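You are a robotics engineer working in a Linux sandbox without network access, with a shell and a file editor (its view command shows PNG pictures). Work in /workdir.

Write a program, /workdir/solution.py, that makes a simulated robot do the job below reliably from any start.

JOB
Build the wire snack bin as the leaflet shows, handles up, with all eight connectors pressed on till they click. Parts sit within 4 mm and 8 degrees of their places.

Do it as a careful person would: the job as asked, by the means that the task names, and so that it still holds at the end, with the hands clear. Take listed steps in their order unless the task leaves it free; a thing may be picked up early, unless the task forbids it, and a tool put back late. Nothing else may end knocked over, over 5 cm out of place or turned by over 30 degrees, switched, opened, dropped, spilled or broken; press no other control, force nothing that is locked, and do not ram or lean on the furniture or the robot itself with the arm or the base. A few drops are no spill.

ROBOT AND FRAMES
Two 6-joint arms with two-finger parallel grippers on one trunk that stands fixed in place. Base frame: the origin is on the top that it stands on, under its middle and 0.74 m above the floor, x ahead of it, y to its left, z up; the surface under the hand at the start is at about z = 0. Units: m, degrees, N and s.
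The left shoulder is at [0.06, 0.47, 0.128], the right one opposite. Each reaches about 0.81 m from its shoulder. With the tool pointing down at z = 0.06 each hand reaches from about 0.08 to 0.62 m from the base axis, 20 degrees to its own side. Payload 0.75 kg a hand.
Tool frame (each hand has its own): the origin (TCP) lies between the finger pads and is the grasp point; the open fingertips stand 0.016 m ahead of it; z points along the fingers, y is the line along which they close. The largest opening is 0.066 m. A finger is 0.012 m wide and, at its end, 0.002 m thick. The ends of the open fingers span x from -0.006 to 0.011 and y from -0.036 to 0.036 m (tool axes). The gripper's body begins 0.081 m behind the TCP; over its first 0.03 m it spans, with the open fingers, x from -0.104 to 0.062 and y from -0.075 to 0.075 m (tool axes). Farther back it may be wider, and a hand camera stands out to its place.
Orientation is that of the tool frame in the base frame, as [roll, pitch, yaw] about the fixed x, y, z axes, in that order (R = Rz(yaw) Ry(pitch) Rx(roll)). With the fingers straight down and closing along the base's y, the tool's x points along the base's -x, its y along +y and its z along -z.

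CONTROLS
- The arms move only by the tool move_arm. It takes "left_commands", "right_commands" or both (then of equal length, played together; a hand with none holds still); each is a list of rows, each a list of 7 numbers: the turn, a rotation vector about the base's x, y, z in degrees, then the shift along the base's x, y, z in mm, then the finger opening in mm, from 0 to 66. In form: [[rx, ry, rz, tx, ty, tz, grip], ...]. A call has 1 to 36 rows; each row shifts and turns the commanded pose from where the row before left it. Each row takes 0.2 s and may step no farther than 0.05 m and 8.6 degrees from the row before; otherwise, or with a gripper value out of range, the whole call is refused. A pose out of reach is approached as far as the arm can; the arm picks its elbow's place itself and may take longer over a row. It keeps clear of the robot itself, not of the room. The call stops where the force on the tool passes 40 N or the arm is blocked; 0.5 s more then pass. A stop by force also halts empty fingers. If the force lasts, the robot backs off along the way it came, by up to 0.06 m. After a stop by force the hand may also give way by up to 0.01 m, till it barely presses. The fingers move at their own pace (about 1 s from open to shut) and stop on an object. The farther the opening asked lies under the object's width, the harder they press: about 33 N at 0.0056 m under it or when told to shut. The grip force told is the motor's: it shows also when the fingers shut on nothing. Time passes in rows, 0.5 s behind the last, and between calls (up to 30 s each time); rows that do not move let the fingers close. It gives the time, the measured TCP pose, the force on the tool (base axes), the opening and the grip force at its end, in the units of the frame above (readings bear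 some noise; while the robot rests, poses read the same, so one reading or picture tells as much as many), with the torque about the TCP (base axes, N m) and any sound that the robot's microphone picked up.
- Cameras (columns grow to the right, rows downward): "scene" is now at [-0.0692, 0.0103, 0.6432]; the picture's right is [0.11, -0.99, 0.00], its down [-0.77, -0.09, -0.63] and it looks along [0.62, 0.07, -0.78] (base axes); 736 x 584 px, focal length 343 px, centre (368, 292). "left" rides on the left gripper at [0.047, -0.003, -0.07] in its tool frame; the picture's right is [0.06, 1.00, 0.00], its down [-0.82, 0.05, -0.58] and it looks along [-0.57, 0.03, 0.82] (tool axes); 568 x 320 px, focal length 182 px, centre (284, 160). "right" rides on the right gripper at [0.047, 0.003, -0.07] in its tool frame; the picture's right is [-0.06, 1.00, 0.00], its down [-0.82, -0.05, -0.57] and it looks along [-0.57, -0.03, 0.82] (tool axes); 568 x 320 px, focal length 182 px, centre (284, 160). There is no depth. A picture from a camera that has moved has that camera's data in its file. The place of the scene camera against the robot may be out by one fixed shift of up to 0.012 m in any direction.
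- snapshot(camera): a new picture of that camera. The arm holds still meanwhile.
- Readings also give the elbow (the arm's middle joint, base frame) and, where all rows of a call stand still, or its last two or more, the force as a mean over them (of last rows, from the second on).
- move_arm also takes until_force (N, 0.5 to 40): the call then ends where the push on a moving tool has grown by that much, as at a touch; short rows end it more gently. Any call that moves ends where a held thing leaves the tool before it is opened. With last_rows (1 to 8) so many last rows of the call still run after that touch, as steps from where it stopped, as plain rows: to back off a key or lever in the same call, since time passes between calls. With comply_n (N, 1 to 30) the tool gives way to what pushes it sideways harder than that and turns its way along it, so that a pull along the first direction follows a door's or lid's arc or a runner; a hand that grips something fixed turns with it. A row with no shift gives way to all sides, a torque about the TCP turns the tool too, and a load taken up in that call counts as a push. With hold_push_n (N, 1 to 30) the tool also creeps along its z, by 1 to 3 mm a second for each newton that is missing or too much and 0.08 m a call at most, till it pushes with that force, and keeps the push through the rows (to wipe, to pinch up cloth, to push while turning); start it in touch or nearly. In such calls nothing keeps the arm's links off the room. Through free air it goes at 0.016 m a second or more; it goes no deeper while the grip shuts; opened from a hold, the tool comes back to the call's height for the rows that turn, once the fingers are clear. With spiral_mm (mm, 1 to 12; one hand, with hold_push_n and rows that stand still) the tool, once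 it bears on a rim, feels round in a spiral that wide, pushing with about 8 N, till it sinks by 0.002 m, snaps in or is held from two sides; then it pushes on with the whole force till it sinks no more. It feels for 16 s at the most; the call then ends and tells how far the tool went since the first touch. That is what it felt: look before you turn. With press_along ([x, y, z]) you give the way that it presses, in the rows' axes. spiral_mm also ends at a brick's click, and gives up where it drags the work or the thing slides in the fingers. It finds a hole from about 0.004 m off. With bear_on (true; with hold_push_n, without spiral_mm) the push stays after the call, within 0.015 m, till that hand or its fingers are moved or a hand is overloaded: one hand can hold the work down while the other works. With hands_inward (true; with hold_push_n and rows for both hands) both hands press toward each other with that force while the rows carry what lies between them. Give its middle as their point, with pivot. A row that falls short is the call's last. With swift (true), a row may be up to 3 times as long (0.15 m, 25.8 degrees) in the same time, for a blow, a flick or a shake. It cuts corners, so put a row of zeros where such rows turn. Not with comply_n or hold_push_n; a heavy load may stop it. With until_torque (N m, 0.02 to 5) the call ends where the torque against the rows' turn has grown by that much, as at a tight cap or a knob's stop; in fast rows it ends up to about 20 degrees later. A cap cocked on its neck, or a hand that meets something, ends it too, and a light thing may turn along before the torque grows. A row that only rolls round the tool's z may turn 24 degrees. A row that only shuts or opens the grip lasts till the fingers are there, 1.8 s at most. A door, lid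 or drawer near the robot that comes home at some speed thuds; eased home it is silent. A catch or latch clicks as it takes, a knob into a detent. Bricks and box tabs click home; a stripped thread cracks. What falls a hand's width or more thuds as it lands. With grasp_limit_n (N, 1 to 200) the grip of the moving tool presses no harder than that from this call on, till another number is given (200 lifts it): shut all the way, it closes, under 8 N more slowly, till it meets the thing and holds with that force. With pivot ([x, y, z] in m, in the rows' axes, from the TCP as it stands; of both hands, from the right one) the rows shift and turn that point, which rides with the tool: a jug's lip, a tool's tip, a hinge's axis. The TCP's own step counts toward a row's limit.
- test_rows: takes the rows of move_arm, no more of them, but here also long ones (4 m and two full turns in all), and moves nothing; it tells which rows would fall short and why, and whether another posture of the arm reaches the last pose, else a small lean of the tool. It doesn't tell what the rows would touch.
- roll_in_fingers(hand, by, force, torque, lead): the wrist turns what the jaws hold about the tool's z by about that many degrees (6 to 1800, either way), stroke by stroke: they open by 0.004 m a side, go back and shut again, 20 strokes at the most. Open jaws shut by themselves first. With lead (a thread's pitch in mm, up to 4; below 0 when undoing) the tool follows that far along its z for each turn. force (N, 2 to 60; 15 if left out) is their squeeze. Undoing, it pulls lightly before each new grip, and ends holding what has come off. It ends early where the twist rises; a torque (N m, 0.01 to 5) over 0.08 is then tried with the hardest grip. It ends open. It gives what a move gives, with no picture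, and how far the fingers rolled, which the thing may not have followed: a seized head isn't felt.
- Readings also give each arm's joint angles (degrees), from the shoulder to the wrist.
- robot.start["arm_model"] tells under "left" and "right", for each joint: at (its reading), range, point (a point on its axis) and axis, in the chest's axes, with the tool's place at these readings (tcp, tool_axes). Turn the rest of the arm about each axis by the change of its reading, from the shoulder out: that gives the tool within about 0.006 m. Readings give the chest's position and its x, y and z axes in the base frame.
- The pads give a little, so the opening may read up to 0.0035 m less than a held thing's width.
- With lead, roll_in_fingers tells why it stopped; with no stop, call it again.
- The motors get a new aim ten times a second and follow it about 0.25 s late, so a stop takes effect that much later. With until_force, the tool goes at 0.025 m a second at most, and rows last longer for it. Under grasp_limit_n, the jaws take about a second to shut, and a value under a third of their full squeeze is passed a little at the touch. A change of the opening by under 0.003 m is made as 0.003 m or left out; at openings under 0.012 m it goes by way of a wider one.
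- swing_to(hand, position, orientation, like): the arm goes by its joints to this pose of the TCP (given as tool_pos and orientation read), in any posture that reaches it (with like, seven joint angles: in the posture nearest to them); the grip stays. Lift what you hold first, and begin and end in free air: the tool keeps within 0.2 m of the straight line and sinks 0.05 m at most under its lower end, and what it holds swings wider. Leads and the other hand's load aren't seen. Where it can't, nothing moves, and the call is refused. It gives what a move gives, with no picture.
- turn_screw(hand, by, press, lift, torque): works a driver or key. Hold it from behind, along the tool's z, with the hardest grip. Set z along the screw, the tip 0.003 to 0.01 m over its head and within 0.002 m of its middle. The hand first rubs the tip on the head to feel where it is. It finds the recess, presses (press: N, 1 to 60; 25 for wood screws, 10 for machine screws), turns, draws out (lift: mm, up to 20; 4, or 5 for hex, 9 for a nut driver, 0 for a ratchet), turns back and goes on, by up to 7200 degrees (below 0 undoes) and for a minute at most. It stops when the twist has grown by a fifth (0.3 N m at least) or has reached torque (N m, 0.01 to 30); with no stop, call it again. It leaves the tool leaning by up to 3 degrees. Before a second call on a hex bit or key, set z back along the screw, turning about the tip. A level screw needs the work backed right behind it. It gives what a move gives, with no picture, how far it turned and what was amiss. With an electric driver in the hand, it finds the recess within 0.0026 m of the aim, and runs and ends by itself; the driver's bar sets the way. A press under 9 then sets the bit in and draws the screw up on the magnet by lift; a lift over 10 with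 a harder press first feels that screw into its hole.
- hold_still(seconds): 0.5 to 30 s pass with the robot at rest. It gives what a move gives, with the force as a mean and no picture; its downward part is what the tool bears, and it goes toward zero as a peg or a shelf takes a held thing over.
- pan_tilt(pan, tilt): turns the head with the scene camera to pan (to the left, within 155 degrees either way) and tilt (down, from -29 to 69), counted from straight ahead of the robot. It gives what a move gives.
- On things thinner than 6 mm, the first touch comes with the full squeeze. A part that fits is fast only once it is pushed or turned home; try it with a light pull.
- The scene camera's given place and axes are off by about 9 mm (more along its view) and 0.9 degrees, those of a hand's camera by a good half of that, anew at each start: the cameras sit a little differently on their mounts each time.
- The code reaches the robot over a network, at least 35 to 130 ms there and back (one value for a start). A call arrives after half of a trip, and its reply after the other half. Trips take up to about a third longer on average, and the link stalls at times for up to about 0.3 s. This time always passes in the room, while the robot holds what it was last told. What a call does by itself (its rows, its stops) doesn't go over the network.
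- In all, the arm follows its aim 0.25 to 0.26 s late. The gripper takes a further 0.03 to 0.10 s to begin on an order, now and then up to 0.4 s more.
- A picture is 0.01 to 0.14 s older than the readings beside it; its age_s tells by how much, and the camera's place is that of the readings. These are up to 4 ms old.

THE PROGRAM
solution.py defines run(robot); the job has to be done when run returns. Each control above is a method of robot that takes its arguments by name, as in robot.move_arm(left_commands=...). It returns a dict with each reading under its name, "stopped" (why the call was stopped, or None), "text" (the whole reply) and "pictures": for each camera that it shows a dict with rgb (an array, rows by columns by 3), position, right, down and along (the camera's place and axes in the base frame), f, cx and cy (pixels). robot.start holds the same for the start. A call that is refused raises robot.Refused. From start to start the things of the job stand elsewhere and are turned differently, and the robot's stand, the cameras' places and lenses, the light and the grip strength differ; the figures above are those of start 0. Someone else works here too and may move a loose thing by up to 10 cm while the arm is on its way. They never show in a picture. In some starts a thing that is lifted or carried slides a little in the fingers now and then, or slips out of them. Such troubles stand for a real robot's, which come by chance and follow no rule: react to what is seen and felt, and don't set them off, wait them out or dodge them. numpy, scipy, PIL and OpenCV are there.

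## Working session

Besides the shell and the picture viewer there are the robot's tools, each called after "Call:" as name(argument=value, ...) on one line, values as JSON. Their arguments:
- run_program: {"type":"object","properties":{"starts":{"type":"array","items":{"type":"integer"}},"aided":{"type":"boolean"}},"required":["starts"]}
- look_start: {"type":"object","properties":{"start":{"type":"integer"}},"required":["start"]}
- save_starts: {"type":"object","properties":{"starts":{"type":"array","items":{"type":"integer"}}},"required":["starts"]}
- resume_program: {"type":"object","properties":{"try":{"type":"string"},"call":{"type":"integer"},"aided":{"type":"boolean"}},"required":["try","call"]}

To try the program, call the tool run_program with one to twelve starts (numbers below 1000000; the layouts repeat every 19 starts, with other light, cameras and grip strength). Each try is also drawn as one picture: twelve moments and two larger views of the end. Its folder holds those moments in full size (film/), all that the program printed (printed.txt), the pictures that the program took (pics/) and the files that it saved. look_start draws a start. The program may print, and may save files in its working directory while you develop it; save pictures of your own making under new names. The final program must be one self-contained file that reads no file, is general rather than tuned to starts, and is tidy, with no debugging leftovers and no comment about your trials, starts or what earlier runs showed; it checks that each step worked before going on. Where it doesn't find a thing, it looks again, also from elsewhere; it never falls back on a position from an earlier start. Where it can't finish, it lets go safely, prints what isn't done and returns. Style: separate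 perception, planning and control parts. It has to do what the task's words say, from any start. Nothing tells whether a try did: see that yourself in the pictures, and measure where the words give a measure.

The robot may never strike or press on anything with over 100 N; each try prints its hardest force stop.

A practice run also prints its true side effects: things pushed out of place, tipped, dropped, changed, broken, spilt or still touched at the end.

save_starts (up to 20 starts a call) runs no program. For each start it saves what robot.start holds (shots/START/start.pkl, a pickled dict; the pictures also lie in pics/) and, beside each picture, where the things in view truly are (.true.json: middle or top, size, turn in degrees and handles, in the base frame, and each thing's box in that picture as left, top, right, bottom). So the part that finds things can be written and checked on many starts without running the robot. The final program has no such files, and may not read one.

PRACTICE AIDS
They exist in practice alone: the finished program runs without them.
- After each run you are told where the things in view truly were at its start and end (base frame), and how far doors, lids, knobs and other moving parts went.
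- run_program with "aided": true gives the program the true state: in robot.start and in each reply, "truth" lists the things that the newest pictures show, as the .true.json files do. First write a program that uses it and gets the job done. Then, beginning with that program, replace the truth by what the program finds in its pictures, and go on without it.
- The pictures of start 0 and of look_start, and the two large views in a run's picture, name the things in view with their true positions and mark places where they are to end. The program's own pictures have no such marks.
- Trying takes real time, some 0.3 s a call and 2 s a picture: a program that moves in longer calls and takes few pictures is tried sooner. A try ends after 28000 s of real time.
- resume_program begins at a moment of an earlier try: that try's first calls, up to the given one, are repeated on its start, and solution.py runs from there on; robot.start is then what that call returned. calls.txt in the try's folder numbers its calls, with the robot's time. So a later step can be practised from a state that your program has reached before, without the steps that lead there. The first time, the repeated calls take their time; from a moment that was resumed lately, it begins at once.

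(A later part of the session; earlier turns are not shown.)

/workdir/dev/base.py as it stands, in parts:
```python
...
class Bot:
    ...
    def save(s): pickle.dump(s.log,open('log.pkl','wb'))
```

```bash
cd /workdir; sed -n 1,600p src/70_job.py
```

```text
# ---------------------------------------------------------------------------
# The job
# ---------------------------------------------------------------------------

# How much a turn (rad) and a shift (m) about and along x, y and z matter when a hand closes in.
FINE_WEIGHTS = np.array([0.07, 0.07, 0.05, 1, 1, 0.4])
PANEL_WEIGHTS = np.array([0.08, 0.08, 0.1, 1, 1, 0.4])
AWKWARD = 3.6  # a seat that costs more than this is brought nearer first
SETBACKS = 14


class Builder:
    """The left hand fits every part; the right hand passes it the panels and watches."""

    def __init__(self, robot):
        self.robot, self.room = robot, Room()
        self.left, self.right = Hand(robot, "left"), Hand(robot, "right")
        self.eyes = Eyes(robot, (self.left, self.right), self.room)
        self.uncalibrated = [self.right, self.left]
        self.begun = None  # the seat that a part was last brought to
        self.lost_at = None  # where a part last slipped out of a hand
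        self.relay = None  # of the panel that is on its way
        self.sited = False  # whether the floor panel lies where the arm works best
        self.doubts = []

    # -- getting about

    def other(self, hand):
        return self.right if hand is self.left else self.left

    def other_balls(self, hand):
        other = self.other(hand)
        return arm_balls(other.arm, other.q, other.balls)

    def obstacles(self, hand):
        room, blocks = self.room, self.room.blocks()
        if self.begun in room.bare_seats() and not self.left.load:
            blocks += part_blocks(self.begun[0], room.floor @ seat_of(*self.begun))
        return Obstacles(blocks, self.other_balls(hand))

    def travel(self, hand, q, margin=0.025):
        def way():
            return (route(hand.arm, hand.q, q, hand.balls, self.obstacles(hand), margin)
                    or route(hand.arm, hand.q, q, hand.balls, self.obstacles(hand), margin / 2))

        vias = way()
        if not vias and q is not PARKED and not self.other(hand).load:
            self.park(self.other(hand))
            vias = way()
        if not vias:
            raise Trouble("no free way for the %s arm" % hand.side)
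        if not hand.follow([q for via in vias for q in (via, via)]):
            raise Trouble("the %s arm was stopped on its way" % hand.side)

    def reach(self, hand, T):
        q, room = hand.arm.joints(T)
        if room < 0:
            raise OutOfReach("out of the %s arm's reach" % hand.side)
        self.travel(hand, q)

    def park(self, hand):
        if abs(hand.q - PARKED).max() > 5 * DEG:
            self.travel(hand, PARKED)

    def settle(self, hand, target, point, drops, weights=FINE_WEIGHTS):
        """Comes down on a pose through these heights over it, as downward steps end most exactly."""
        for drop in drops:
            hand.nudge(shift(z=drop) @ target, point + drop * UP, weights)

    # -- looking around

    def raise_hands(self):
        for hand in self.left, self.right:
            steps = np.arange(0, 60, 2) * DEG
            lifts = hand.q - np.outer(steps, [0, 1, 0, 0, 0, 0])
            lifts[:, 2] += np.minimum(steps, max(60 * DEG - hand.q[2], 0))
            high = lifts[np.argmax(hand.arm.tool(lifts)[:, 2, 3] > 0.33)]
            hand.follow([high, high, np.r_[0, high[1:]], PARKED])

    def survey(self):
        """Finds out where everything is, and at first how the arms and cameras truly stand."""
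        self.look_over_table()
        if self.uncalibrated:
            for hand in self.uncalibrated[:]:
                self.calibrate(hand)
                self.uncalibrated.remove(hand)
                self.park(hand)
            self.look_over_table()
        else:
            self.find_floor(self.left, self.right)
            self.park(self.left)
        if any(not kind.slots for kind, _ in self.room.bare_seats()):
            self.find_panels()
        self.park(self.right)
        if self.room.bare_seats():
            self.find_connectors()

    def look_over_table(self):
        for head in None, (0, 52), (15, 45), (-15, 45):
            if head:
                self.robot.pan_tilt(pan=head[0], tilt=head[1])
            view = self.eyes.snap("scene")
            found = self.eyes.sight_floor(view, rough=self.room.floor is None) or bool(self.room.built)
            self.eyes.sight_fixtures(view)
            if found and self.room.surveyed:
                return
        raise Trouble("the floor panel, the trays or the leaflet are not to be seen")

    def look(self, hand, target, wish, taken):
        """A picture of the target from a posture unlike those taken before."""
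        if not hand.load:
            hand.opening = WIDEST
        q = fresh_view(hand.arm, target, wish, hand.balls, self.obstacles(hand), taken)
        if q is None:
            raise Trouble("no place to look from")
        taken.append(q)
        self.travel(hand, q, 0.04)
        return self.eyes.snap(hand.side)

    def calibrate(self, hand):
        taken, good = [], 0
        for _ in range(12):
            wish = Wish((0.2, 0.26, 0.32), (38, 90), (0, -70 * DEG, 70 * DEG) if good > 1 else (0,))
            view = self.look(hand, self.room.floor[:3, 3], wish, taken)
            self.eyes.sight_fingers(view)
            good += self.eyes.sight_floor(view, rough=good < 3)
            if good == 6:
                return
        if good < 4:
            raise Trouble("the %s camera does not make out the floor panel" % hand.side)

    def find_floor(self, *hands):
        wish = Wish((0.2, 0.26, 0.32), (40, 90))
        for hand in hands:
            taken = []
            for _ in range(4):
                if self.eyes.sight_floor(self.look(hand, self.room.floor[:3, 3], wish, taken)):
                    return
        raise Trouble("the floor panel is not to be seen")

    def find_connectors(self):
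        room, views, taken, wish = self.room, [], [], Wish((0.22, 0.28), (40, 62))
        for x, y in (0.03, 0), (-0.14, 0), (-0.05, 0), (-0.1, -0.1), (-0.1, 0.1), (0.05, 0):
            views.append(self.look(self.left, room.tray[:3, 3] + [x, y, 0], wish, taken))
            if len(views) > 2:
                self.eyes.sight_connectors(views)
                if not room.missing(FOOT) + room.missing(TOP):
                    return

    def find_panels(self):
        room, views, taken, wish = self.room, [], [], Wish((0.2, 0.26), (25, 70))
        askew, room.rack_known = room.rack_known, False  # a panel may have dropped back since
        for _ in range(5):
            views.append(self.look(self.right, room.rack[:3, 3] + 0.07 * UP, wish, taken))
            if len(views) > 1:
                self.eyes.sight_panels(views, askew)
                if not room.missing(LONG) + room.missing(SHORT):
                    break
        room.rack_known = True

    def watch(self, kind, seat, taken):
        """A picture of a seat from the right hand."""
        wish = Wish((0.2, 0.25, 0.3, 0.36), (28, 60), face=None if kind.slots else seat[:3, 1])
        return self.look(self.right, np.r_[seat[:2, 3], 0.02 if kind is FOOT else 0.075], wish, taken)

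    def view_bin(self, *views):
        """These pictures, between one from the head and one from the left hand; all locate the bin."""
        views = [self.eyes.snap("scene"), *views, self.eyes.snap("left")]
        if not any([self.eyes.sight_floor(view) for view in views]):
            self.find_floor(self.right)
        return [self.eyes.posed(view) for view in views]

    # -- taking up and putting down

    def take(self, hand, part, grip, fitted=False):
        """From its waiting pose the hand moves in on a part and shuts."""
        target = part.pose @ grip
        free = hand.glide(target @ shift(z=-0.025))
        hand.tare()
        free = free and hand.glide(shift(z=0.005) @ target, until_force=15) and hand.borne < 8
        for drop in (0.002, 0) if free else ():
            self.settle(hand, target, target[:3, 3], [drop])
            free = free and hand.borne < 8
        if not free:
            hand.relax()
            raise Trouble("the %s hand met something on its way in" % hand.side)
        hand.tare()
        hand.grip(0)
        home = None if fitted else part.pose if part.home is None else part.home
        hand.load = Part(part.kind, centred(part.kind, inv(hand.tool) @ part.pose), home)
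        self.room.touched |= fitted
        if not hand.holds:
            raise Trouble("the grip missed the %s" % part.kind.name)

    def lift(self, hand, height):
        hand.glide(shift(z=height) @ hand.tool)
        if not hand.holds:
            raise Trouble("the %s slipped out" % hand.load.kind.name)

    def let_go(self, hand):
        """Opens the hand and draws it back; gives the part as it was left."""
        part, slipped = Part(hand.load.kind, hand.tool @ hand.load.pose), not hand.holds
        hand.load, self.lost_at = None, part.middle if slipped else self.lost_at
        hand.grip(part.kind.opening)
        hand.glide(hand.tool @ part.kind.backed)
        return part

    def lower(self, hand, seat, entry, lowest):
        """Brings the held part down from over its seat; gives the height at which it stops."""
        kind, grip = hand.load.kind, inv(hand.load.pose)
        if not hand.glide(shift(z=kind.engaged + 0.011) @ entry @ grip):
            raise OutOfReach("the %s hand cannot lower the %s" % (hand.side, kind.name))
        self.settle(hand, entry @ grip, entry[:3, 3], kind.engaged + np.array([0.008, 0.004]),
                    FINE_WEIGHTS if kind.slots else PANEL_WEIGHTS)
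        hand.tare()
        return self.sink(hand, seat, entry, lowest)

    def sink(self, hand, seat, entry, lowest):
        """Lets the held part down in small steps, first toward `entry`, till it bears or is so low."""
        kind, grip, waits = hand.load.kind, inv(hand.load.pose), 4
        weights = FINE_WEIGHTS if kind.slots else PANEL_WEIGHTS
        for _ in range(24):
            height = (hand.tool @ hand.load.pose)[2, 3] - seat[2, 3]
            if hand.borne > (7 if height > 0.004 else 3.5) or height < lowest:
                break
            goal = entry if height > kind.engaged - 0.007 else seat
            wait = (waits > 0 and height > kind.engaged - 0.002
                    and norm((weights * hand.miss(goal @ grip, goal[:3, 3]))[:5]) > 0.0015)
            waits -= wait
            self.settle(hand, goal @ grip, goal[:3, 3], [height - (0.0005 if wait else 0.004)], weights)
        return height

    def set_down(self, hand, spot):
        self.reach(hand, shift(z=0.04) @ spot @ inv(hand.load.pose))
        self.lower(hand, spot, spot, -0.005)
        hand.relax()
        return self.let_go(hand)

    def put_back(self, hand):
        """Returns the held part to where it was taken from."""
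        if hand is self.left and not hand.load.kind.slots:
            self.hand_over(hand)
            hand = self.right
        home = hand.load.home
        spin = easiest_turn(hand.arm, hand.load, home, Obstacles(self.room.fixtures()[:1]))
        if spin is None:
            raise Trouble("the %s cannot be put back" % hand.load.kind.name)
        self.room.loose.append(self.set_down(hand, home @ spin))

    # -- fallen connectors

    def find_stray(self, kind, centres):
        """Seeks a connector, however it lies, around each of these points in turn."""
        wish = Wish((0.2, 0.25), (35, 65))
        for centre in centres:
            taken = []
            views = [self.look(self.left, np.r_[centre[:2], 0], wish, taken) for _ in range(3)]
            part = self.eyes.sight_stray(views, kind, centre)
            if part:
                return part
        raise Trouble("no %s is to be seen" % kind.name)

    def retrieve(self, kind):
        """Finds a connector that is astray and, a quarter turn at a time, stands it up."""
        hand, room = self.left, self.room
        self.park(self.right)
        centres = [self.lost_at] if self.lost_at is not None else []
        centres += [room.floor[:3, 3], room.tray[:3, 3], *grid([0.36, 0.58], [0.28, 0.46, 0.05], 0)]
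        for _ in range(5):
            part = self.find_stray(kind, centres)
            if not part.tip:
                return room.loose.append(part)
            plan = plan_righting(hand.arm, part, room, self.other_balls(hand))
            if not plan:
                raise Trouble("the hand does not get at a fallen %s" % kind.name)
            (part.pose, grip, spot), hand.opening = plan, kind.opening
            self.reach(hand, part.pose @ grip @ kind.backed)
            self.take(hand, part, grip)
            self.lift(hand, 0.04)
            centres.insert(0, self.set_down(hand, spot).middle)
        raise Trouble("a %s does not stay upright" % kind.name)

    # -- fetching

    def fetch_connector(self, kind, seat):
        hand, room = self.left, self.room
        for _ in range(4):
            if not room.at_hand(kind):
                self.retrieve(kind)
            parts = room.at_hand(kind)
            plan = plan_connector(hand.arm, parts, seat, room, self.other_balls(hand))
            if not plan:
                raise OutOfReach("no grip suits the %s" % kind.name)
            part, grip = plan
            planned, hand.opening = part.pose, kind.opening
            self.reach(hand, planned @ grip @ kind.backed)
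            if not self.eyes.sight_connector(self.eyes.snap(hand.side), part):
                self.find_connectors()
            elif near(planned, part.pose, 5, 4):
                self.take(hand, part, grip)
                room.loose.remove(part)
                return self.lift(hand, 0.05)
        raise Trouble("no %s can be gripped" % kind.name)

    def fetch_panel(self, kind, seat):
        """The right hand draws a panel out of the rack and passes it to the left."""
        hand, room = self.right, self.room
        self.park(self.left)
        parts = room.at_hand(kind)
        if not parts:
            raise Trouble("no %s is to be seen" % kind.name)
        self.relay = plan_panel(hand.arm, self.left.arm, parts, seat, room)
        if not self.relay:
            raise OutOfReach("no grips suit the %s" % kind.name)
        part, grip, hand.opening = self.relay.part, self.relay.grips[hand.side], kind.opening
        self.reach(hand, part.pose @ grip @ kind.backed)
        if not self.eyes.sight_panel([self.eyes.snap(hand.side), self.eyes.snap("scene")], part):
            raise Trouble("the %s is no longer in its place" % kind.name)
        self.take(hand, part, grip)
        unseen = room.missing(LONG) + room.missing(SHORT)
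        room.loose.remove(part)
        self.lift(hand, 0.15 if unseen else 0.04)
        self.hand_over(hand)

    def hand_over(self, giver):
        taker, load = self.other(giver), giver.load
        self.reach(giver, self.relay.station @ inv(load.pose))
        self.eyes.sight_held_panel([self.eyes.snap("scene")], giver)
        panel, grip = Part(load.kind, giver.tool @ load.pose, load.home), self.relay.grips[taker.side]
        taker.opening = load.kind.opening
        self.reach(taker, panel.pose @ grip @ load.kind.backed)
        self.take(taker, panel, grip)
        self.let_go(giver)
        self.park(giver)

    # -- fitting

    def line_up(self, index, taken, trust):
        """Holds the part over its seat and measures both; gives the seat and the entry to it."""
        hand, room, eyes, kind = self.left, self.room, self.eyes, self.left.load.kind
        seat = seat_of(kind, index)
        for _ in range(3):
            floor, held = room.floor, hand.load.pose
            spin = easiest_turn(hand.arm, hand.load, floor @ seat, Obstacles(room.blocks()))
            if spin is None:
                raise OutOfReach("the hand cannot bring the %s to its seat" % kind.name)
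            self.reach(hand, floor @ seat @ hover_of(kind) @ spin @ inv(held))
            views = self.view_bin() if kind is FOOT else self.view_bin(self.watch(kind, floor @ seat, taken))
            if kind.slots:
                eyes.sight_held_connector(views[-1])
            elif not eyes.sight_held_panel(views, hand):
                continue
            if near(floor, room.floor, 3, 6) and near(held, hand.load.pose, 8, 10):
                break
        entry = seat
        if kind is TOP:
            for wall in room.walls_at(index):
                eyes.sight_wall(views, wall)
            seat, entry = inward(seat, 0, 0.0008), top_entry(room, index, trust)
        return room.floor @ seat @ spin, room.floor @ entry @ spin

    def bring_in(self, index):
        """Lowers the held part till it has caught in its seat, and gives that seat."""
        hand, kind, taken = self.left, self.left.load.kind, []
        self.begun = kind, index
        for trust in 1, 0.4, 1, 0:
            seat, entry = self.line_up(index, taken, trust)
            hand.clicked, self.room.touched = False, True
            height = self.lower(hand, seat, entry, kind.tight)
            if height < kind.caught and hand.holds:
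                return seat
            hand.relax()
            self.lift(hand, kind.engaged + 0.014 - height)
        raise Trouble("the %s does not go into its seat" % kind.name)

    def square(self, seat):
        """Moves a fitted top connector to a place in the bin; its long wall leans along with it."""
        hand, grip = self.left, inv(self.left.load.pose)
        seat = (self.room.floor @ seat)[:3, 3]
        for _ in range(4):
            top = hand.tool @ hand.load.pose
            if norm(top[:2, 3] - seat[:2]) < 0.001 and top[2, 3] < seat[2] + 0.0012:
                break
            goal = pose(top[:3, :3], np.minimum(seat, [np.inf, np.inf, top[2, 3] - 0.0005]))
            hand.nudge(goal @ grip, goal[:3, 3], FINE_WEIGHTS)

    def find_in_seat(self, kind, index):
        """The part that sits in or on a seat, as measured; None if there is none."""
        part, taken = Part(kind, seat_of(kind, index)), [self.right.q]
        sight = self.eyes.sight_seated if kind.slots else self.eyes.sight_wall
        view = self.eyes.snap("right")
        for looks_left in 2, 1, 0:
            if sight(self.view_bin(view), part):
                return part
            if looks_left:
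                view = self.watch(kind, self.room.floor @ part.pose, taken)
        return None

    def grip_again(self, parts):
        """Takes hold of the handiest of these parts of the bin, and gives that one."""
        hand, room = self.left, self.room
        self.park(self.right)
        plan = plan_hold(hand.arm, parts, room.floor[None], room, self.other_balls(hand))
        if not plan or not self.take_fitted(*plan):
            raise Trouble("the %s cannot be gripped again" % parts[0].kind.name)
        return plan[0]

    def reseat(self, part, seat):
        """Grips a connector that has not clicked and sets a top one down afresh; gives its seat."""
        hand = self.left
        self.grip_again([part])
        hand.clicked = False
        if part.kind is FOOT:
            return self.room.floor @ seat
        goal = self.room.floor @ inward(seat, 0, 0.002)
        self.lift(hand, 0.009)
        self.settle(hand, goal @ inv(hand.load.pose), goal[:3, 3], (0.008, 0.007, 0.006))
        hand.tare()
        self.sink(hand, goal, goal, TOP.tight)
        return goal

    def fit_connector(self, kind, corner, part):
        """Presses a connector on; says whether it clicked."""
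        hand, room, seat = self.left, self.room, seat_of(kind, corner)
        if part:
            goal = self.reseat(part, seat)
        else:
            self.fetch_connector(kind, room.floor @ seat)
            goal = self.bring_in(corner)
        hand.load.home = None
        for _ in range(3):
            if not hand.push(goal[:3, 3]):
                break
            self.sink(hand, goal, goal, kind.tight)
        if hand.clicked:
            room.built[kind, corner] = Part(kind, seat)
            if kind is TOP:
                self.square(inward(seat, 0.001))
        self.let_go(hand)
        return hand.clicked

    def fit_panel(self, kind, index, part):
        """Lets a panel down into the feet."""
        hand, room = self.left, self.room
        if part:
            self.grip_again([part])
            hand.load.home = self.relay.part.pose
            self.lift(hand, 0.04)
        else:
            self.fetch_panel(kind, room.floor @ seat_of(kind, index))
        self.bring_in(index)
        hand.relax()
        self.let_go(hand)

    def fit(self, kind, index, part=None):
        """Works at a seat till it is filled, with a new part or with the one that sits on it."""
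        for _ in range(4):
            if kind.slots:
                if self.fit_connector(kind, index, part):
                    return
            elif not (part and stands_in_feet(part)):
                self.fit_panel(kind, index, part)
            part = self.find_in_seat(kind, index)
            if not part:
                raise Trouble("the %s has not stayed on its seat" % kind.name)
            if not kind.slots and stands_in_feet(part):
                self.room.built[kind, index] = part
                return self.straighten(part, index)
        if not kind.slots or part.pose[2, 3] > kind.seat + 0.003:
            raise Trouble("the %s does not go home" % kind.name)
        self.room.built[kind, index] = part
        self.doubts.append("a %s did not click" % kind.name)

    def straighten(self, wall, index):
        """Pinches a wall that leans where it would be if it stood upright."""
        if abs(wall.pose[2, 1]) > 2 * DEG:
            wall.pose = seat_of(wall.kind, index)
            self.grip_again([wall])
            self.let_go(self.left)

    def take_fitted(self, part, grip):
        """Takes hold of a part of the bin; says whether the bin was still where it had been."""
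        hand, room, floor = self.left, self.room, self.room.floor
        hand.opening = part.kind.opening
        self.reach(hand, floor @ part.pose @ grip @ part.kind.backed)
        self.view_bin()
        if near(floor, room.floor, 3, 8):
            self.take(hand, Part(part.kind, room.floor @ part.pose), grip, fitted=True)
        return bool(hand.load)

    def right_wall(self, corners, lean, press):
        """Takes a leaning long wall by one of its tops, and moves that so far inward of its stud."""
        seats = {self.room.built[TOP, corner]: seat_of(TOP, corner) for corner in corners}
        for top, seat in seats.items():
            top.pose = inward(seat, -lean)
        self.square(inward(seats[self.grip_again(list(seats))], press))
        self.let_go(self.left)

    def true_up(self):
        """Measures the top connectors, and rights a long wall that has come to lean with them."""
        room, lefts, rights = self.room, [], []
        presses = {(0, 1): 0.0015, (2, 3): 0.0015}  # each wall's corners, and how far to press it in
        for _ in range(7):
            self.park(self.right)
            self.look(self.left, room.floor[:3, 3] + 0.09 * UP, Wish((0.2, 0.25, 0.3), (45, 90)), lefts)
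            views, sound = self.view_bin(self.watch(TOP, room.floor, rights)), 0
            for corners in presses:
                lean = self.eyes.sight_lean(views, corners)
                if lean is not None and not -0.003 < lean < 0.0022:
                    self.right_wall(corners, lean, presses[corners])
                    presses[corners] += 0.4 * lean
                    break
                sound += lean is not None
            if sound == 2:
                return
        self.doubts.append("a long wall may lean")

    def drag_floor(self):
        """Slides the bin, by a fitted part, to where the left hand works better; says whether it did."""
        hand, room = self.left, self.room
        plan = plan_drag(hand.arm, room, self.other_balls(hand))
        if not plan:
            return False
        part, grip, way = plan
        if self.take_fitted(part, grip):
            grip = inv(room.floor) @ hand.tool
            for leg in np.array_split(way[1:], 4):
                hand.follow(hand.arm.joints(shift(z=0.001) @ leg @ grip, hand.q)[0])
            room.floor = levelled(hand.tool @ inv(grip))
            self.let_go(hand)
            self.view_bin()
        return True

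    def next_seat(self):
        """The easiest seat of the step that is due, after bringing the bin within reach."""
        room = self.room
        seats = [seat for seat in room.bare_seats() if seat[0] is room.bare_seats()[0][0]]
        for drags_left in 3, 2, 1, 0:
            self.park(self.right)
            costs = fitting_costs(self.left.arm, room.floor[None], room, seats)[:, 0]
            if not room.built or not drags_left or self.sited and costs.min() < AWKWARD:
                break
            moved = self.drag_floor()
            self.sited = not moved or bool(room.fitted(LONG))
            if not moved:
                break
        return seats[costs.argmin()]

    # -- the whole

    def clear_hands(self):
        """Leaves both hands empty and parked, whatever they were in the middle of."""
        if not self.room.surveyed:
            return
        for hand in self.left, self.right:
            load = hand.load
            if load and (not hand.holds or load.home is None or self.other(hand).load):
                self.let_go(hand)
            elif self.obstacles(hand).clearance(*arm_balls(hand.arm, hand.q, hand.balls)) < 0.02:
                hand.glide(shift(z=0.04) @ hand.tool if load else hand.tool @ shift(z=-0.04))
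        for hand in self.left, self.right:
            if hand.load:
                self.put_back(hand)
        for hand in self.left, self.right:
            self.park(hand)

    def finish_begun(self):
        """Takes up the work on a part that was left on its seat, if there is one."""
        if self.begun in self.room.bare_seats() and self.room.missing(self.begun[0]):
            part = self.find_in_seat(*self.begun)
            if part:
                self.fit(*self.begun, part)

    def build(self):
        """Works through the steps; after a setback it empties its hands and looks at all anew."""
        self.raise_hands()
        for _ in range(SETBACKS):
            try:
                self.clear_hands()
                self.survey()
                self.finish_begun()
                while self.room.bare_seats():
                    self.fit(*self.next_seat())
                return self.true_up()
            except (Trouble, self.robot.Refused) as trouble:
                print("Setback:", trouble)
                self.sited &= not isinstance(trouble, OutOfReach)
        self.doubts.append("the walls are not checked")


def run(robot):
    builder = Builder(robot)
    try:
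        builder.build()
        builder.clear_hands()
    except (Trouble, robot.Refused) as trouble:
        print("Stopped:", trouble)
    undone = ["a %s is not fitted" % kind.name for kind, _ in builder.room.bare_seats()]
    print("Not done: " + "; ".join(undone + builder.doubts) if undone or builder.doubts
          else "The bin is built.")
```

```bash
cd /workdir; sed -n 205,300p src/50_planning.py; sed -n 75,135p src/45_eyes.py
```

```text
    distances: tuple
    steepness: tuple  # least and most degrees below the level
    rolls: tuple = (0,)
    face: np.ndarray = None  # the normal of a panel that should be seen squarely


def fresh_view(arm, target, wish, hand, obstacles, taken):
    """A posture for a picture of the target that differs from the postures already taken."""
    farthest = max(wish.distances)
    poses, sights = viewpoints(arm, target, [*wish.distances, *farthest + np.array([0.05, 0.1, 0.18])],
                               wish.rolls)
    down = np.arcsin(-sights[:, 2] / norm(sights)) / DEG
    poses, sights, down = (values[down > 15] for values in (poses, sights, down))
    q, cost = strain(arm, poses, hand, obstacles, 0.04, 0.06)
    cost += (0.2 * (abs(q[:, 3]) + abs(q[:, 5])) - 2 * np.sin(down * DEG)
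             + 50 * np.maximum(norm(sights) - farthest, 0) + 0.3 * abs(down - down.clip(*wish.steepness)))
    if wish.face is not None:
        cost -= 12 * np.minimum(abs(sights @ wish.face) / norm(sights), 0.65)
    if taken:
        weights = [3, 2, 2, 1, 1, 0.5]
        cost -= 3 * np.minimum(cdist(q * weights, np.array(taken) * weights).min(1), 1.5)
    return q[cost.argmin()] if np.isfinite(cost).any() else None


def connector_grips(kind, step=7.5):
    """Tool poses in a connector's frame, and how little each is liked."""
    heading, tilt, back = grid(np.arange(0, 360, step) * DEG, np.arange(12, 61, 8) * DEG,
                               [0, 0.005]).T
    grips = (pose(pointing(heading, tilt), (kind.height - 0.009) * UP)
             @ pose(t=np.outer(back, -UP)) @ shift(x=-0.002))
    return grips, abs(tilt / DEG - 18) / 20 + 60 * back + 0.3 * (kind is FOOT) * np.sin(2 * heading) ** 2


def twist(q):
    """Pressing with a rolled forearm loads its weakest joint."""
    return 0.5 * abs(np.sin(q[..., 3]))


def plan_connector(arm, parts, seat, room, other):
    """The loose connector to fetch for a seat and the grip on it; None if none works."""
    kind = parts[0].kind
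    grips, cost = connector_grips(kind)
    seated = (seat @ kind.turns)[:, None] @ grips
    hand = hand_balls(kind.opening)
    obstacles = Obstacles(room.blocks(), other)
    q, placing = strain(arm, seated, gripping_balls(kind), obstacles, 0.001, 0.007)
    placing += twist(q) + strain(arm, hover_of(kind) @ seated, hand, obstacles)[1]
    cost = cost + placing.min(0)
    usable = np.flatnonzero(np.isfinite(cost))
    best, choice = np.inf, None
    for part in parts if len(usable) else ():
        obstacles = Obstacles(room.blocks([part]), other)
        held = part.pose @ grips[usable]
        total = cost[usable] + sum(share * strain(arm, T, hand, obstacles)[1] for share, T in (
            (1.0, held), (0.3, held @ kind.backed), (0.3, shift(z=0.05) @ held)))
        if total.min() < best:
            best, choice = total.min(), (part, grips[usable[total.argmin()]])
    return choice


def plan_righting(arm, part, room, other):
    """A move that stands a fallen connector up, or else lays it where the next move can.

    Gives the connector's pose as the grip takes it to be, the grip, and its pose afterward; or None."""
    kind, headings = part.kind, np.arange(0, 360, 15) * DEG
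    pitch, flip, back = grid(np.arange(0, 360, 10) * DEG, [0, np.pi], [0.007, 0.011]).T
    grips = pose(turn(1, pitch) @ turn(2, flip), kind.height / 2 * UP) @ flat(-0.002, 0, 0, -back)
    hand, obstacles = hand_balls(kind.opening), Obstacles(room.blocks([part]), other)

    def costs(poses):
        held = poses[:, None] @ grips
        return sum(share * strain(arm, T, hand, obstacles, roomy=0.006)[1] for share, T in (
            (1.0, held), (0.3, held @ kind.backed), (0.3, shift(z=0.04) @ held)))

    spots = room.grounded(grid(np.arange(0.3, 0.56, 0.025), np.arange(0.1, 0.53, 0.025), 0))
    rim = abs((abs(place(inv(room.tray), spots)[:, :2]) - np.array(TRAY[:2]) / 2).max(1))
    free = Obstacles(obstacles.blocks[:2] + obstacles.blocks[3:], table=False).clearance(
        spots[:, None], np.zeros(1))
    ease = np.minimum(free, rim + 0.025) - 0.1 * abs(norm(spots - arm.shoulder) - 0.38)
    spots = spots[np.argsort(-ease)[:6:2], None]
    standing, lying = (np.vstack(resting(kind, spots, headings, tip)) for tip in (0, 90))
    axis = part.pose[:3, 2]
    now = resting(kind, np.zeros(3), np.arctan2(axis[1:2], axis[:1]) if part.tip == 90 else headings,
                  part.tip)
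    now = shift(*part.middle - Part(kind, now[0]).middle) @ now
    take, stand, lay = costs(now), costs(standing), costs(lying)
    put = np.vstack([stand, lay + 3 + (lay + stand.min(0)).min(1, keepdims=True)])
    total = take.min(0) + put.min(0) + 200 * back
    if not np.isfinite(total).any():
        return None
    best = total.argmin()
    return now[take[:, best].argmin()], grips[best], np.vstack([standing, lying])[put[:, best].argmin()]


def easiest_turn(arm, load, seat, obstacles):
    """Of the turns in which a held part fits a seat, the one that suits the arm; None if none does."""
                                self.ROUGH if rough else self.FINE, (12, 8, 5, 3, 2))
                fits.append(match_floor(view, self._like_before(near_it.pose), self.FINE, feet))
        found, outline = max(fits, key=lambda fit: fit[0].merit * fit[1].share)
        usual = not rough and found is fits[0][0]
        least_share, least_count = (0.58, 28) if usual else (0.7, 50)
        if found.share < 0.55 or outline.share < least_share or outline.count < least_count:
            return False
        floor = self.calibration.add_floor(view.name, view, found, room.touched)
        if floor is None:
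            return False
        room.floor, room.touched = floor, False
        self.posed(whole)
        return True

    def sight_connectors(self, views):
        """Lists the loose connectors anew from several pictures of the tray and its surroundings."""
        room, found = self.room, []
        for guess in seek_connectors(views, room.tray_spots(), [Part(FOOT, np.eye(4)), Part(TOP, np.eye(4))]):
            kind = connector_kind(views, guess)
            fit = match_connector(views, kind, guess, self.STANDING, enough=0.5)
            if fit and all(norm(gap(fit.pose, p.pose)[3:]) > 1.5 * RADIUS for _, p in found):
                found.append((fit.share, Part(kind, fit.pose)))
        found.sort(key=lambda entry: -entry[0])
        room.loose = [part for part in room.loose if not part.kind.slots]
        for kind in FOOT, TOP:
            room.loose += [part for _, part in found if part.kind is kind][:4 - len(room.fitted(kind))]

    def sight_stray(self, views, kind, centre):
        """A connector near a point that is not yet listed, however it lies; None if there is none."""
        lying = resting(kind, np.zeros(3), np.arange(0, 180, 15) * DEG, 90)
        shapes, best, stray = [Part(kind, T) for T in (np.eye(4), *lying)], 5.5, None
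        for guess in seek_connectors(views, self.room.stray_spots(centre), shapes)[:3]:
            tip = Part(kind, guess).tip
            if not tip and connector_kind(views, guess) is not kind:
                continue
            for T in guess, guess @ pose(turn(0, np.pi), kind.height * UP):
                found = match_connector(views, kind, T, self.LYING if tip else self.STANDING, 6, 0.4)
                merit = found.merit * (1 + 1.5 * right_way_round(views, kind, found.pose)) if found else 0
                if merit > best:
                    best, stray = merit, Part(kind, found.pose)
        return stray

    def sight_connector(self, view, part):
        """Measures a loose connector afresh; says whether it is still where it was."""
        found = match_connector([view], part.kind, part.pose, self.STANDING, 20)
        if found:
            part.pose = levelled(found.pose, found.pose[2, 3])
        return bool(found)

    def sight_held_connector(self, view):
        """Measures how a connector sits in the fingers, where it may have turned or slid."""
        hand = self.hands[view.name]
        tool = view.camera @ inv(hand.arm.mount())
        guess, shape = tool @ hand.load.pose, partial(connector_shape, hand.load.kind)
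        prior = leeway([0.7, 1.2, 3], [2, 0.5, 3], turn(2, yaw_of(tool)))
        found = match([view], shape, guess, prior, (2, 1.5), search([view], shape, guess, prior, 24))
        if found.share > 0.3:
            hand.load.pose = inv(tool) @ found.pose
        return found.share > 0.3

    def sight_panels(self, views, askew):
```

```bash
cd /workdir; ls runs/022_start200/pics | wc -l; ls runs/022_start200/pics | grep -v json | sed -n '100,220p' | tr '\n' ' '; ls dev; sed -n 55,119p src/36_connectors.py
```

```text
462
455_left.png 458_left.png 460_left.png 462_left.png 464_left.png 466_left.png 468_left.png 470_left.png 473_left.png 475_left.png 477_left.png 479_left.png 481_left.png 483_left.png 485_left.png 487_left.png 489_left.png 491_left.png 493_left.png 496_left.png 498_scene.png 500_left.png 502_left.png 505_left.png 507_left.png 509_left.png 511_left.png 513_left.png 515_left.png 517_left.png 519_left.png 522_left.png 524_left.png 526_left.png 528_left.png 530_left.png 532_left.png 534_left.png 536_left.png 538_left.png 540_left.png 542_left.png 545_scene.png 547_left.png 550_left.png 552_left.png 554_left.png 556_left.png 558_left.png 560_left.png 562_left.png 564_left.png 566_left.png 568_left.png 571_left.png 573_left.png 575_left.png 577_left.png 579_left.png 581_left.png 583_left.png 585_left.png 587_left.png 589_scene.png 591_left.png 594_left.png 596_left.png 598_left.png 600_left.png 602_left.png 604_left.png 606_left.png 608_left.png 610_left.png 612_left.png 614_left.png 617_left.png 619_left.png 621_left.png 623_left.png 625_left.png 627_left.png 629_left.png 631_left.png 633_scene.png 635_left.png 638_left.png 640_left.png 642_left.png 644_left.png 646_left.png 648_left.png 650_left.png 652_left.png 654_left.png 656_left.png 658_left.png 661_left.png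 670_right.png 671_scene.png 672_left.png 697_left.png 706_right.png 707_scene.png 708_left.png 723_right.png 724_scene.png 725_left.png 747_scene.png 748_left.png 760_scene.png 761_left.png 763_left.png 772_right.png 773_scene.png 774_left.png 801_scene.png 802_left.png 814_scene.png 815_left.png 817_left.png base.py
bench.py
brief.sh
build.sh
calib1.py
calib2.py
calib3.py
crops.py
cs.py
exp1.py
expa.py
expb.py
expc.py
expd.py
expf.py
expg.py
ident.py
kin.py
lib.py
mkcases.py
py
rig.py
rooms.py
seg.sh
sub.py
t_calls.py
t_fing.py
t_floor.py
t_held.py
t_held2.py
t_heldc.py
t_loose.py
t_plan.py
t_press.py
t_push.py
t_rack.py
t_seated.py
t_sink.py
t_site.py
t_stray.py
t_tops.py
t_truth.py
t_unsnapped.py
t_wall.py
t_why.py
t_yaw.py
tile.py
util.py
vis.py
wrap.py


def seek_connectors(views, spots, shapes):
    """Poses at those spots where the pictures have the outline of one of these connectors."""
    total, seen = np.zeros((len(shapes), len(spots))), np.zeros(len(spots))
    for view in views:
        image = cv2.GaussianBlur(np.log(view.rgb + 20), (0, 0), 1.0)
        slopes = [cv2.Sobel(image, cv2.CV_32F, *order) / 8 for order in ((1, 0), (0, 1))]
        rows = np.flatnonzero(view.shows(view.project(spots + 0.016 * UP)[0]))
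        seen[rows] += 1
        for (k, shape), spoke in product(enumerate(shapes), spokes(20)):
            axis, out = shape.pose[:3, 2], shape.pose[:3, :3] @ spoke
            points = spots[rows] + shape.pose[:3, 3] + RADIUS * out
            sights = view.eye - points
            points += np.outer((sights @ out) * (sights @ axis) < 0, shape.kind.rim * axis)
            pixels = view.project(points)[0]
            along = view.project(points + 0.001 * np.cross(axis, out))[0] - pixels
            along /= norm(along)[:, None] + 1e-9
            du, dv = (sample(slope, pixels) for slope in slopes)
            across = norm(du * along[:, 1:] - dv * along[:, :1])
            lengthwise = norm(du * along[:, :1] + dv * along[:, 1:])
            total[k, rows] += np.tanh((across - lengthwise) / 0.04) * view.shows(pixels) / 20
    score, found = total.max(0) / (seen + 0.5), []
    while score.max() > 0.2 and len(found) < 20:
        best = score.argmax()
        found.append(shift(*spots[best]) @ shapes[total[:, best].argmax()].pose)
        score[norm(spots - spots[best]) < 1.6 * RADIUS] = 0
    return found


def connector_kind(views, T):
    """A foot is black and a top connector grey, against what lies around it."""
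    ratios = []
    for view in views:
        top, around = (view.project(place(T, spokes(16) * radius + z * UP))[0]
                       for radius, z in ((0.011, 0.029), (0.035, 0)))
        if view.shows(top).all():
            ratios.append(np.median(sample(view.grey, top))
                          / np.percentile(sample(view.grey, around), 80))
    return FOOT if ratios and min(ratios) < 0.36 else TOP


def right_way_round(views, kind, T):
    """How much more plainly the cross of slots shows on the end that should have it than on the other."""
    contrasts = [0.0]
    for view, (z, way) in product(views, ((0.002, -1), (kind.height - 0.002, 1))):
        pixels = view.project(place(T, 0.012 * spokes(8) + z * UP))[0]
        sight = place(inv(T), view.eye[None])[0] - z * UP
        if way * sight[2] > 0.3 * norm(sight) and view.shows(pixels).all():
            grey = sample(view.grey, pixels)
            contrasts.append((way if kind is FOOT else -way) * (grey[1::2] - grey[::2]).sum() / grey.sum())
    return np.mean(contrasts)


def match_connector(views, kind, guess, prior, tries=0, enough=0.6):
    """A connector's pose, or None."""
    found = best_match(views, partial(connector_outline, kind), guess, prior, (5, 3, 2),
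                       scatter(guess, prior, tries))
    if found.share < 0.75 * enough:
        return None
    yaw, contrast = slot_yaw(views, kind, found.pose)
    spin = flat(0, 0, yaw)
    found = match(views, partial(connector_shape, kind), guess @ spin, prior, (2, 2),
                  found.pose @ spin)
    return found if contrast > 0.12 and found.count > 40 * enough and found.share > enough else None
```

```bash
cd /workdir; cat dev/tile.py; cat dev/py; cat > /tmp/t1.py <<'E'
from PIL import Image, ImageDraw
names="455 458 460 462 464 466 468 470 473 475 477 479 481 483 485 487 489 491 493 496".split()
W,H=568,320
im=Image.new("RGB",(W*3,H*4))
for k,n in enumerate(names[:12]):
    p=Image.open(f"/workdir/runs/022_start200/pics/{n}_left.png").convert("RGB")
    ImageDraw.Draw(p).text((4,4),n,fill=(255,0,0))
    im.paste(p,((k%3)*W,(k//3)*H))
im.save("/workdir/s200_a.png")
E
dev/py /tmp/t1.py
```

```text
import sys
from PIL import Image
def tile(files,out,cols=2,scale=1.5,crop=None):
    ims=[Image.open(f).convert('RGB') if isinstance(f,str) else Image.fromarray(f) for f in files]
    if crop: ims=[i.crop(crop) for i in ims]
    ims=[i.resize((int(i.width*scale),int(i.height*scale)),Image.LANCZOS) for i in ims]
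    w=max(i.width for i in ims);h=max(i.height for i in ims)
    W=Image.new('RGB',(w*cols,h*((len(ims)+cols-1)//cols)))
    for k,i in enumerate(ims): W.paste(i,(w*(k%cols),h*(k//cols)))
    W.save(out)
if __name__=='__main__':
    tile(sys.argv[4:],sys.argv[1],int(sys.argv[2]),float(sys.argv[3]))
#!/bin/bash
PYTHONPATH=$PYTHONPATH:/workdir/dev exec python "$@"
```

View /workdir/s200_a.png

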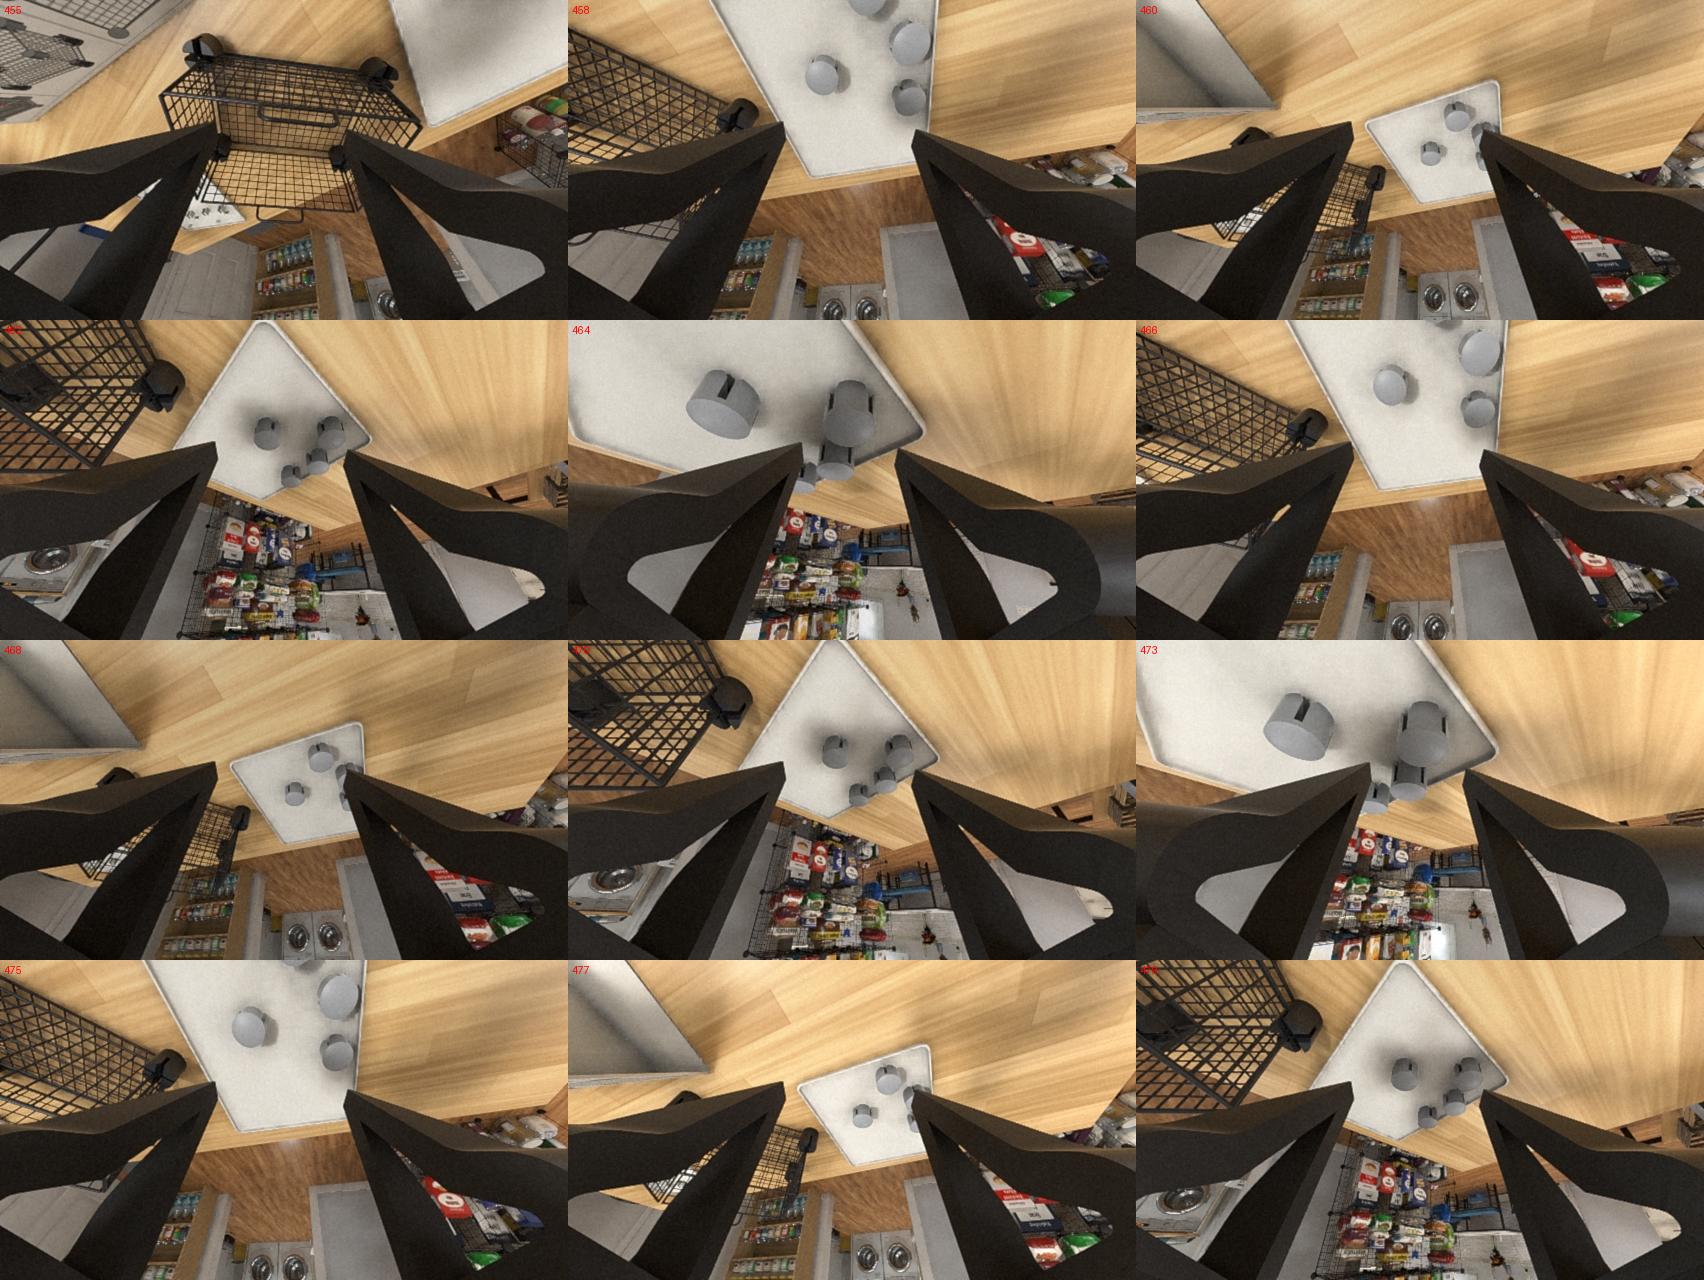

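```bash
cd /workdir; cat dev/t_loose.py | head -60; cat dev/build.sh; cat dev/sub.py; cat runs/022_start200/pics/464_left.json; sed -n 1,80p src/45_eyes.py
```

```text
from util import *
import re,os,lib
def cases():
    if os.path.exists('/tmp/loose.pkl'): return pickle.load(open('/tmp/loose.pkl','rb'))
    C=[];D=[]
    for d in sorted(glob.glob('/workdir/runs/01[67]_*')):
        run=d.split('/')[-1]
        if run=='017_start63': continue
        L=runlog(run); sn=[e for e in L if e[1]=='snapshot']; V={e[2]:e[3] for e in L if e[1]=='view'}
        cks=sorted(glob.glob(d+'/ck_*'),key=lambda f:int(f.split('_')[-1][:-4])); room=pickle.load(open(cks[0],'rb')).room
        first=True
        for l in open(d+'/trace.txt'):
            m=re.match(r' *(\d+) sight_connector left#(\d+) (\w+)',l)
            if m:
                idx=int(m[2]); ms=[e[3] for e in L if e[1]=='match' and e[2]==idx]
                tool=V[idx]['tool']['left']@shift(z=.045); cs=[t for t in sn[idx-1][3]['truth'] if 'connector' in t['name'] and 'tray' not in t['name']]
                c=min(cs,key=lambda t:norm(t['centre']-tool[:3,3]))
                if m[3]=='True': C.append((run,idx,sn[idx-1][3]['file'],V[idx],'foot' in c['name'],ms[-1]['pose']))
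            m=re.match(r' *(\d+) sight_connectors',l)
            if m and first:
                first=False; k=[i for i,e in enumerate(sn) if e[0]==int(m[1])][0]
                D.append((run,[(sn[i][3]['file'],V[i+1]) for i in range(k-2,k+1)],room))
    pickle.dump((C,D),open('/tmp/loose.pkl','wb')); return C,D
def mk(f,info):
    v=View(pic(f),'left'); v.camera=info['camera']; hide_fingers(v,v.camera@inv(info['mount']['left']),info['width']['left']); return v
C,D=cases(); rng=np.random.default_rng(0); R=[]
for run,idx,f,info,foot,T in C:
    g=nudged(T,np.r_[0,0,rng.normal()*2*DEG,rng.normal(size=2)*.0015,0]); r=match_connector([mk(f,info)],FOOT if foot else TOP,g,Eyes.STANDING,20)
    e=g6(T,r.pose) if r else np.full(6,np.nan); R.append((foot,r.share if r else 0,*e))
    if not r or norm(e[3:])>1.5 or abs(e[2])>2.5: print(run[-2:],idx,foot,r and round(r.share,2),e.round(1))
R=np.array(R,float)
for k in 1,0: s=R[:,0]==k; print(k,s.sum(),np.percentile(R[s,1],[0,5,50]),np.sqrt(np.nanmean(R[s,2:]**2,0)))
class H: pass
for run,vs,room in D:
    before=[p for p in room.loose if p.kind.slots]; e=H(); e.room=room; e.STANDING=Eyes.STANDING; Eyes.sight_connectors(e,[mk(*v) for v in vs])
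    now=[p for p in room.loose if p.kind.slots]
    print(run[-2:],sum(any(p.kind is o.kind and norm(gap(p.pose,o.pose)[3:])<.003 for o in before) for p in now),len(now),end='; ')
#!/bin/bash
# build.sh            -> final solution.py
# build.sh dev/x.py   -> solution.py with the dev wrapper and an experiment
cd /workdir
python - "$@" <<'P'
import sys,glob
parts=[open(f).read().strip('\n') for f in sorted(glob.glob('src/*.py'))]
lib='\n\n\n'.join(parts)+'\n'
open('dev/lib.py','w').write(lib)
if sys.argv[1:]==['lib']: sys.exit()
if sys.argv[1:]: lib+='\n\n'+'\n\n'.join(open(f).read() for f in sys.argv[1:]+['dev/wrap.py'])
open('solution.py','w').write(lib)
P
def sub(f,*pairs):
    f='/workdir/'+f; s=open(f).read()
    for a,b in pairs:
        assert a in s,(f,a); s=s.replace(a,b)
    open(f,'w').write(s)
def between(f,a,b,new):
    f='/workdir/'+f; s=open(f).read(); i=s.index(a); j=s.index(b,i+1) if b else len(s); open(f,'w').write(s[:i]+new+s[j:])
{"position": [0.3942, 0.2726, 0.1193], "right": [-0.7296, 0.6806, -0.0663], "down": [0.2905, 0.3964, 0.8708], "along": [0.619, 0.6162, -0.487], "f": 182.4, "cx": 284.0, "cy": 160.0, "age_s": 0.042}class Eyes:
    """Takes pictures and keeps the cameras' calibration and the room's model up to date."""

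    ROUGH, FINE = leeway(4, 20), leeway([0.7, 0.7, 2], [6, 6, 3])
    STANDING, LYING = leeway([0.4, 0.4, 3], [6, 6, 2.5]), leeway([3, 3, 8], [6, 6, 2.5])

    def __init__(self, robot, hands, room):
        self.robot, self.room = robot, room
        self.hands = {hand.side: hand for hand in hands}
        self.rigs = {"scene": Mast(), **{hand.side: hand.arm for hand in hands}}
        self.calibration = Calibration(self.rigs)

    def snap(self, name):
        picture = self.robot.snapshot(camera=name)["pictures"][name]
        if name in self.hands:
            self.rigs[name].note_mount(self.hands[name].read_pose, camera_pose(picture))
        return self.posed(View(picture, name))

    def posed(self, view):
        """Brings a picture's camera pose and finger mask up to the newest calibration."""
        rig = self.rigs[view.name]
        view.camera, view.hidden = rig.camera(view.told), np.zeros_like(view.hidden)
        if view.name in self.hands:
            hide_fingers(view, view.camera @ inv(rig.mount()), self.hands[view.name].width)
        for name, hand in self.hands.items():
            if name != view.name:
                hide_balls(view, *arm_balls(hand.arm, hand.q, hand_balls(hand.width)))
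        return view

    def sight_fingers(self, view):
        mount = self.rigs[view.name].mount()
        found = match_fingers(view, mount, self.hands[view.name].width)
        if found.share > 0.85 and view.name not in self.calibration.fingers:
            self.calibration.add_fingers(view.name, mount, found)
            self.posed(view)

    def sight_fixtures(self, view):
        """Finds the leaflet and the trays in a scene picture."""
        for name, found in (
                ("leaflet", find_rectangle(view, (*LEAFLET[:2], 0.002), (0.2, 0), 0.22,
                                           span(40, 4) * DEG, sides=3)),
                ("tray", find_rectangle(view, TRAY, (0.55, 0.38), 0.18, span(88, 4) * DEG)),
                ("rack", find_rectangle(view, TRAY, (0.52, -0.22), 0.18, span(88, 4) * DEG))):
            if found is not None:
                setattr(self.room, name, found)

    def _like_before(self, T):
        """The panel looks the same after a half turn; its corners keep their numbers."""
        before = self.room.floor
        if before is not None and abs(wrap(yaw_of(T) - yaw_of(before))) > np.pi / 2:
            return T @ flat(0, 0, np.pi)
        return T

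    def past_parts(self, view, skip=None):
        """A copy of a picture in which the held and the built parts, all but one, are masked."""
        room, view = self.room, copy(view)
        for hand in self.hands.values():
            if hand.load and hand.load is not skip:
                hide_part(view, hand.load.kind, hand.tool @ hand.load.pose)
        for part in room.built.values():
            if part is not skip and (skip or part.kind is not FOOT):
                hide_part(view, part.kind, room.floor @ part.pose)
        return view

    def sight_floor(self, whole, rough=False):
        """Finds the floor panel in a picture, near its last place or else farther off."""
        room, feet, view = self.room, self.room.fitted(FOOT), self.past_parts(whole)
        fits = [] if rough else [match_floor(view, room.floor, self.FINE, feet)]
        if rough or fits[0][1].share < 0.75:
            guesses = (seek_floor(view, (0.52, 0.05), 0.25, span(88, 4) * DEG) if view.name == "scene"
                       else seek_floor(view, room.floor[:2, 3], 0.13,
                                       yaw_of(room.floor) + span(45, 3) * DEG))
            for guess in guesses[:2]:
                near_it = match([view], partial(floor_shape, feet=feet, mesh=False), guess,
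                                self.ROUGH if rough else self.FINE, (12, 8, 5, 3, 2))
                fits.append(match_floor(view, self._like_before(near_it.pose), self.FINE, feet))
        found, outline = max(fits, key=lambda fit: fit[0].merit * fit[1].share)
        usual = not rough and found is fits[0][0]
        least_share, least_count = (0.58, 28) if usual else (0.7, 50)
        if found.share < 0.55 or outline.share < least_share or outline.count < least_count:
```

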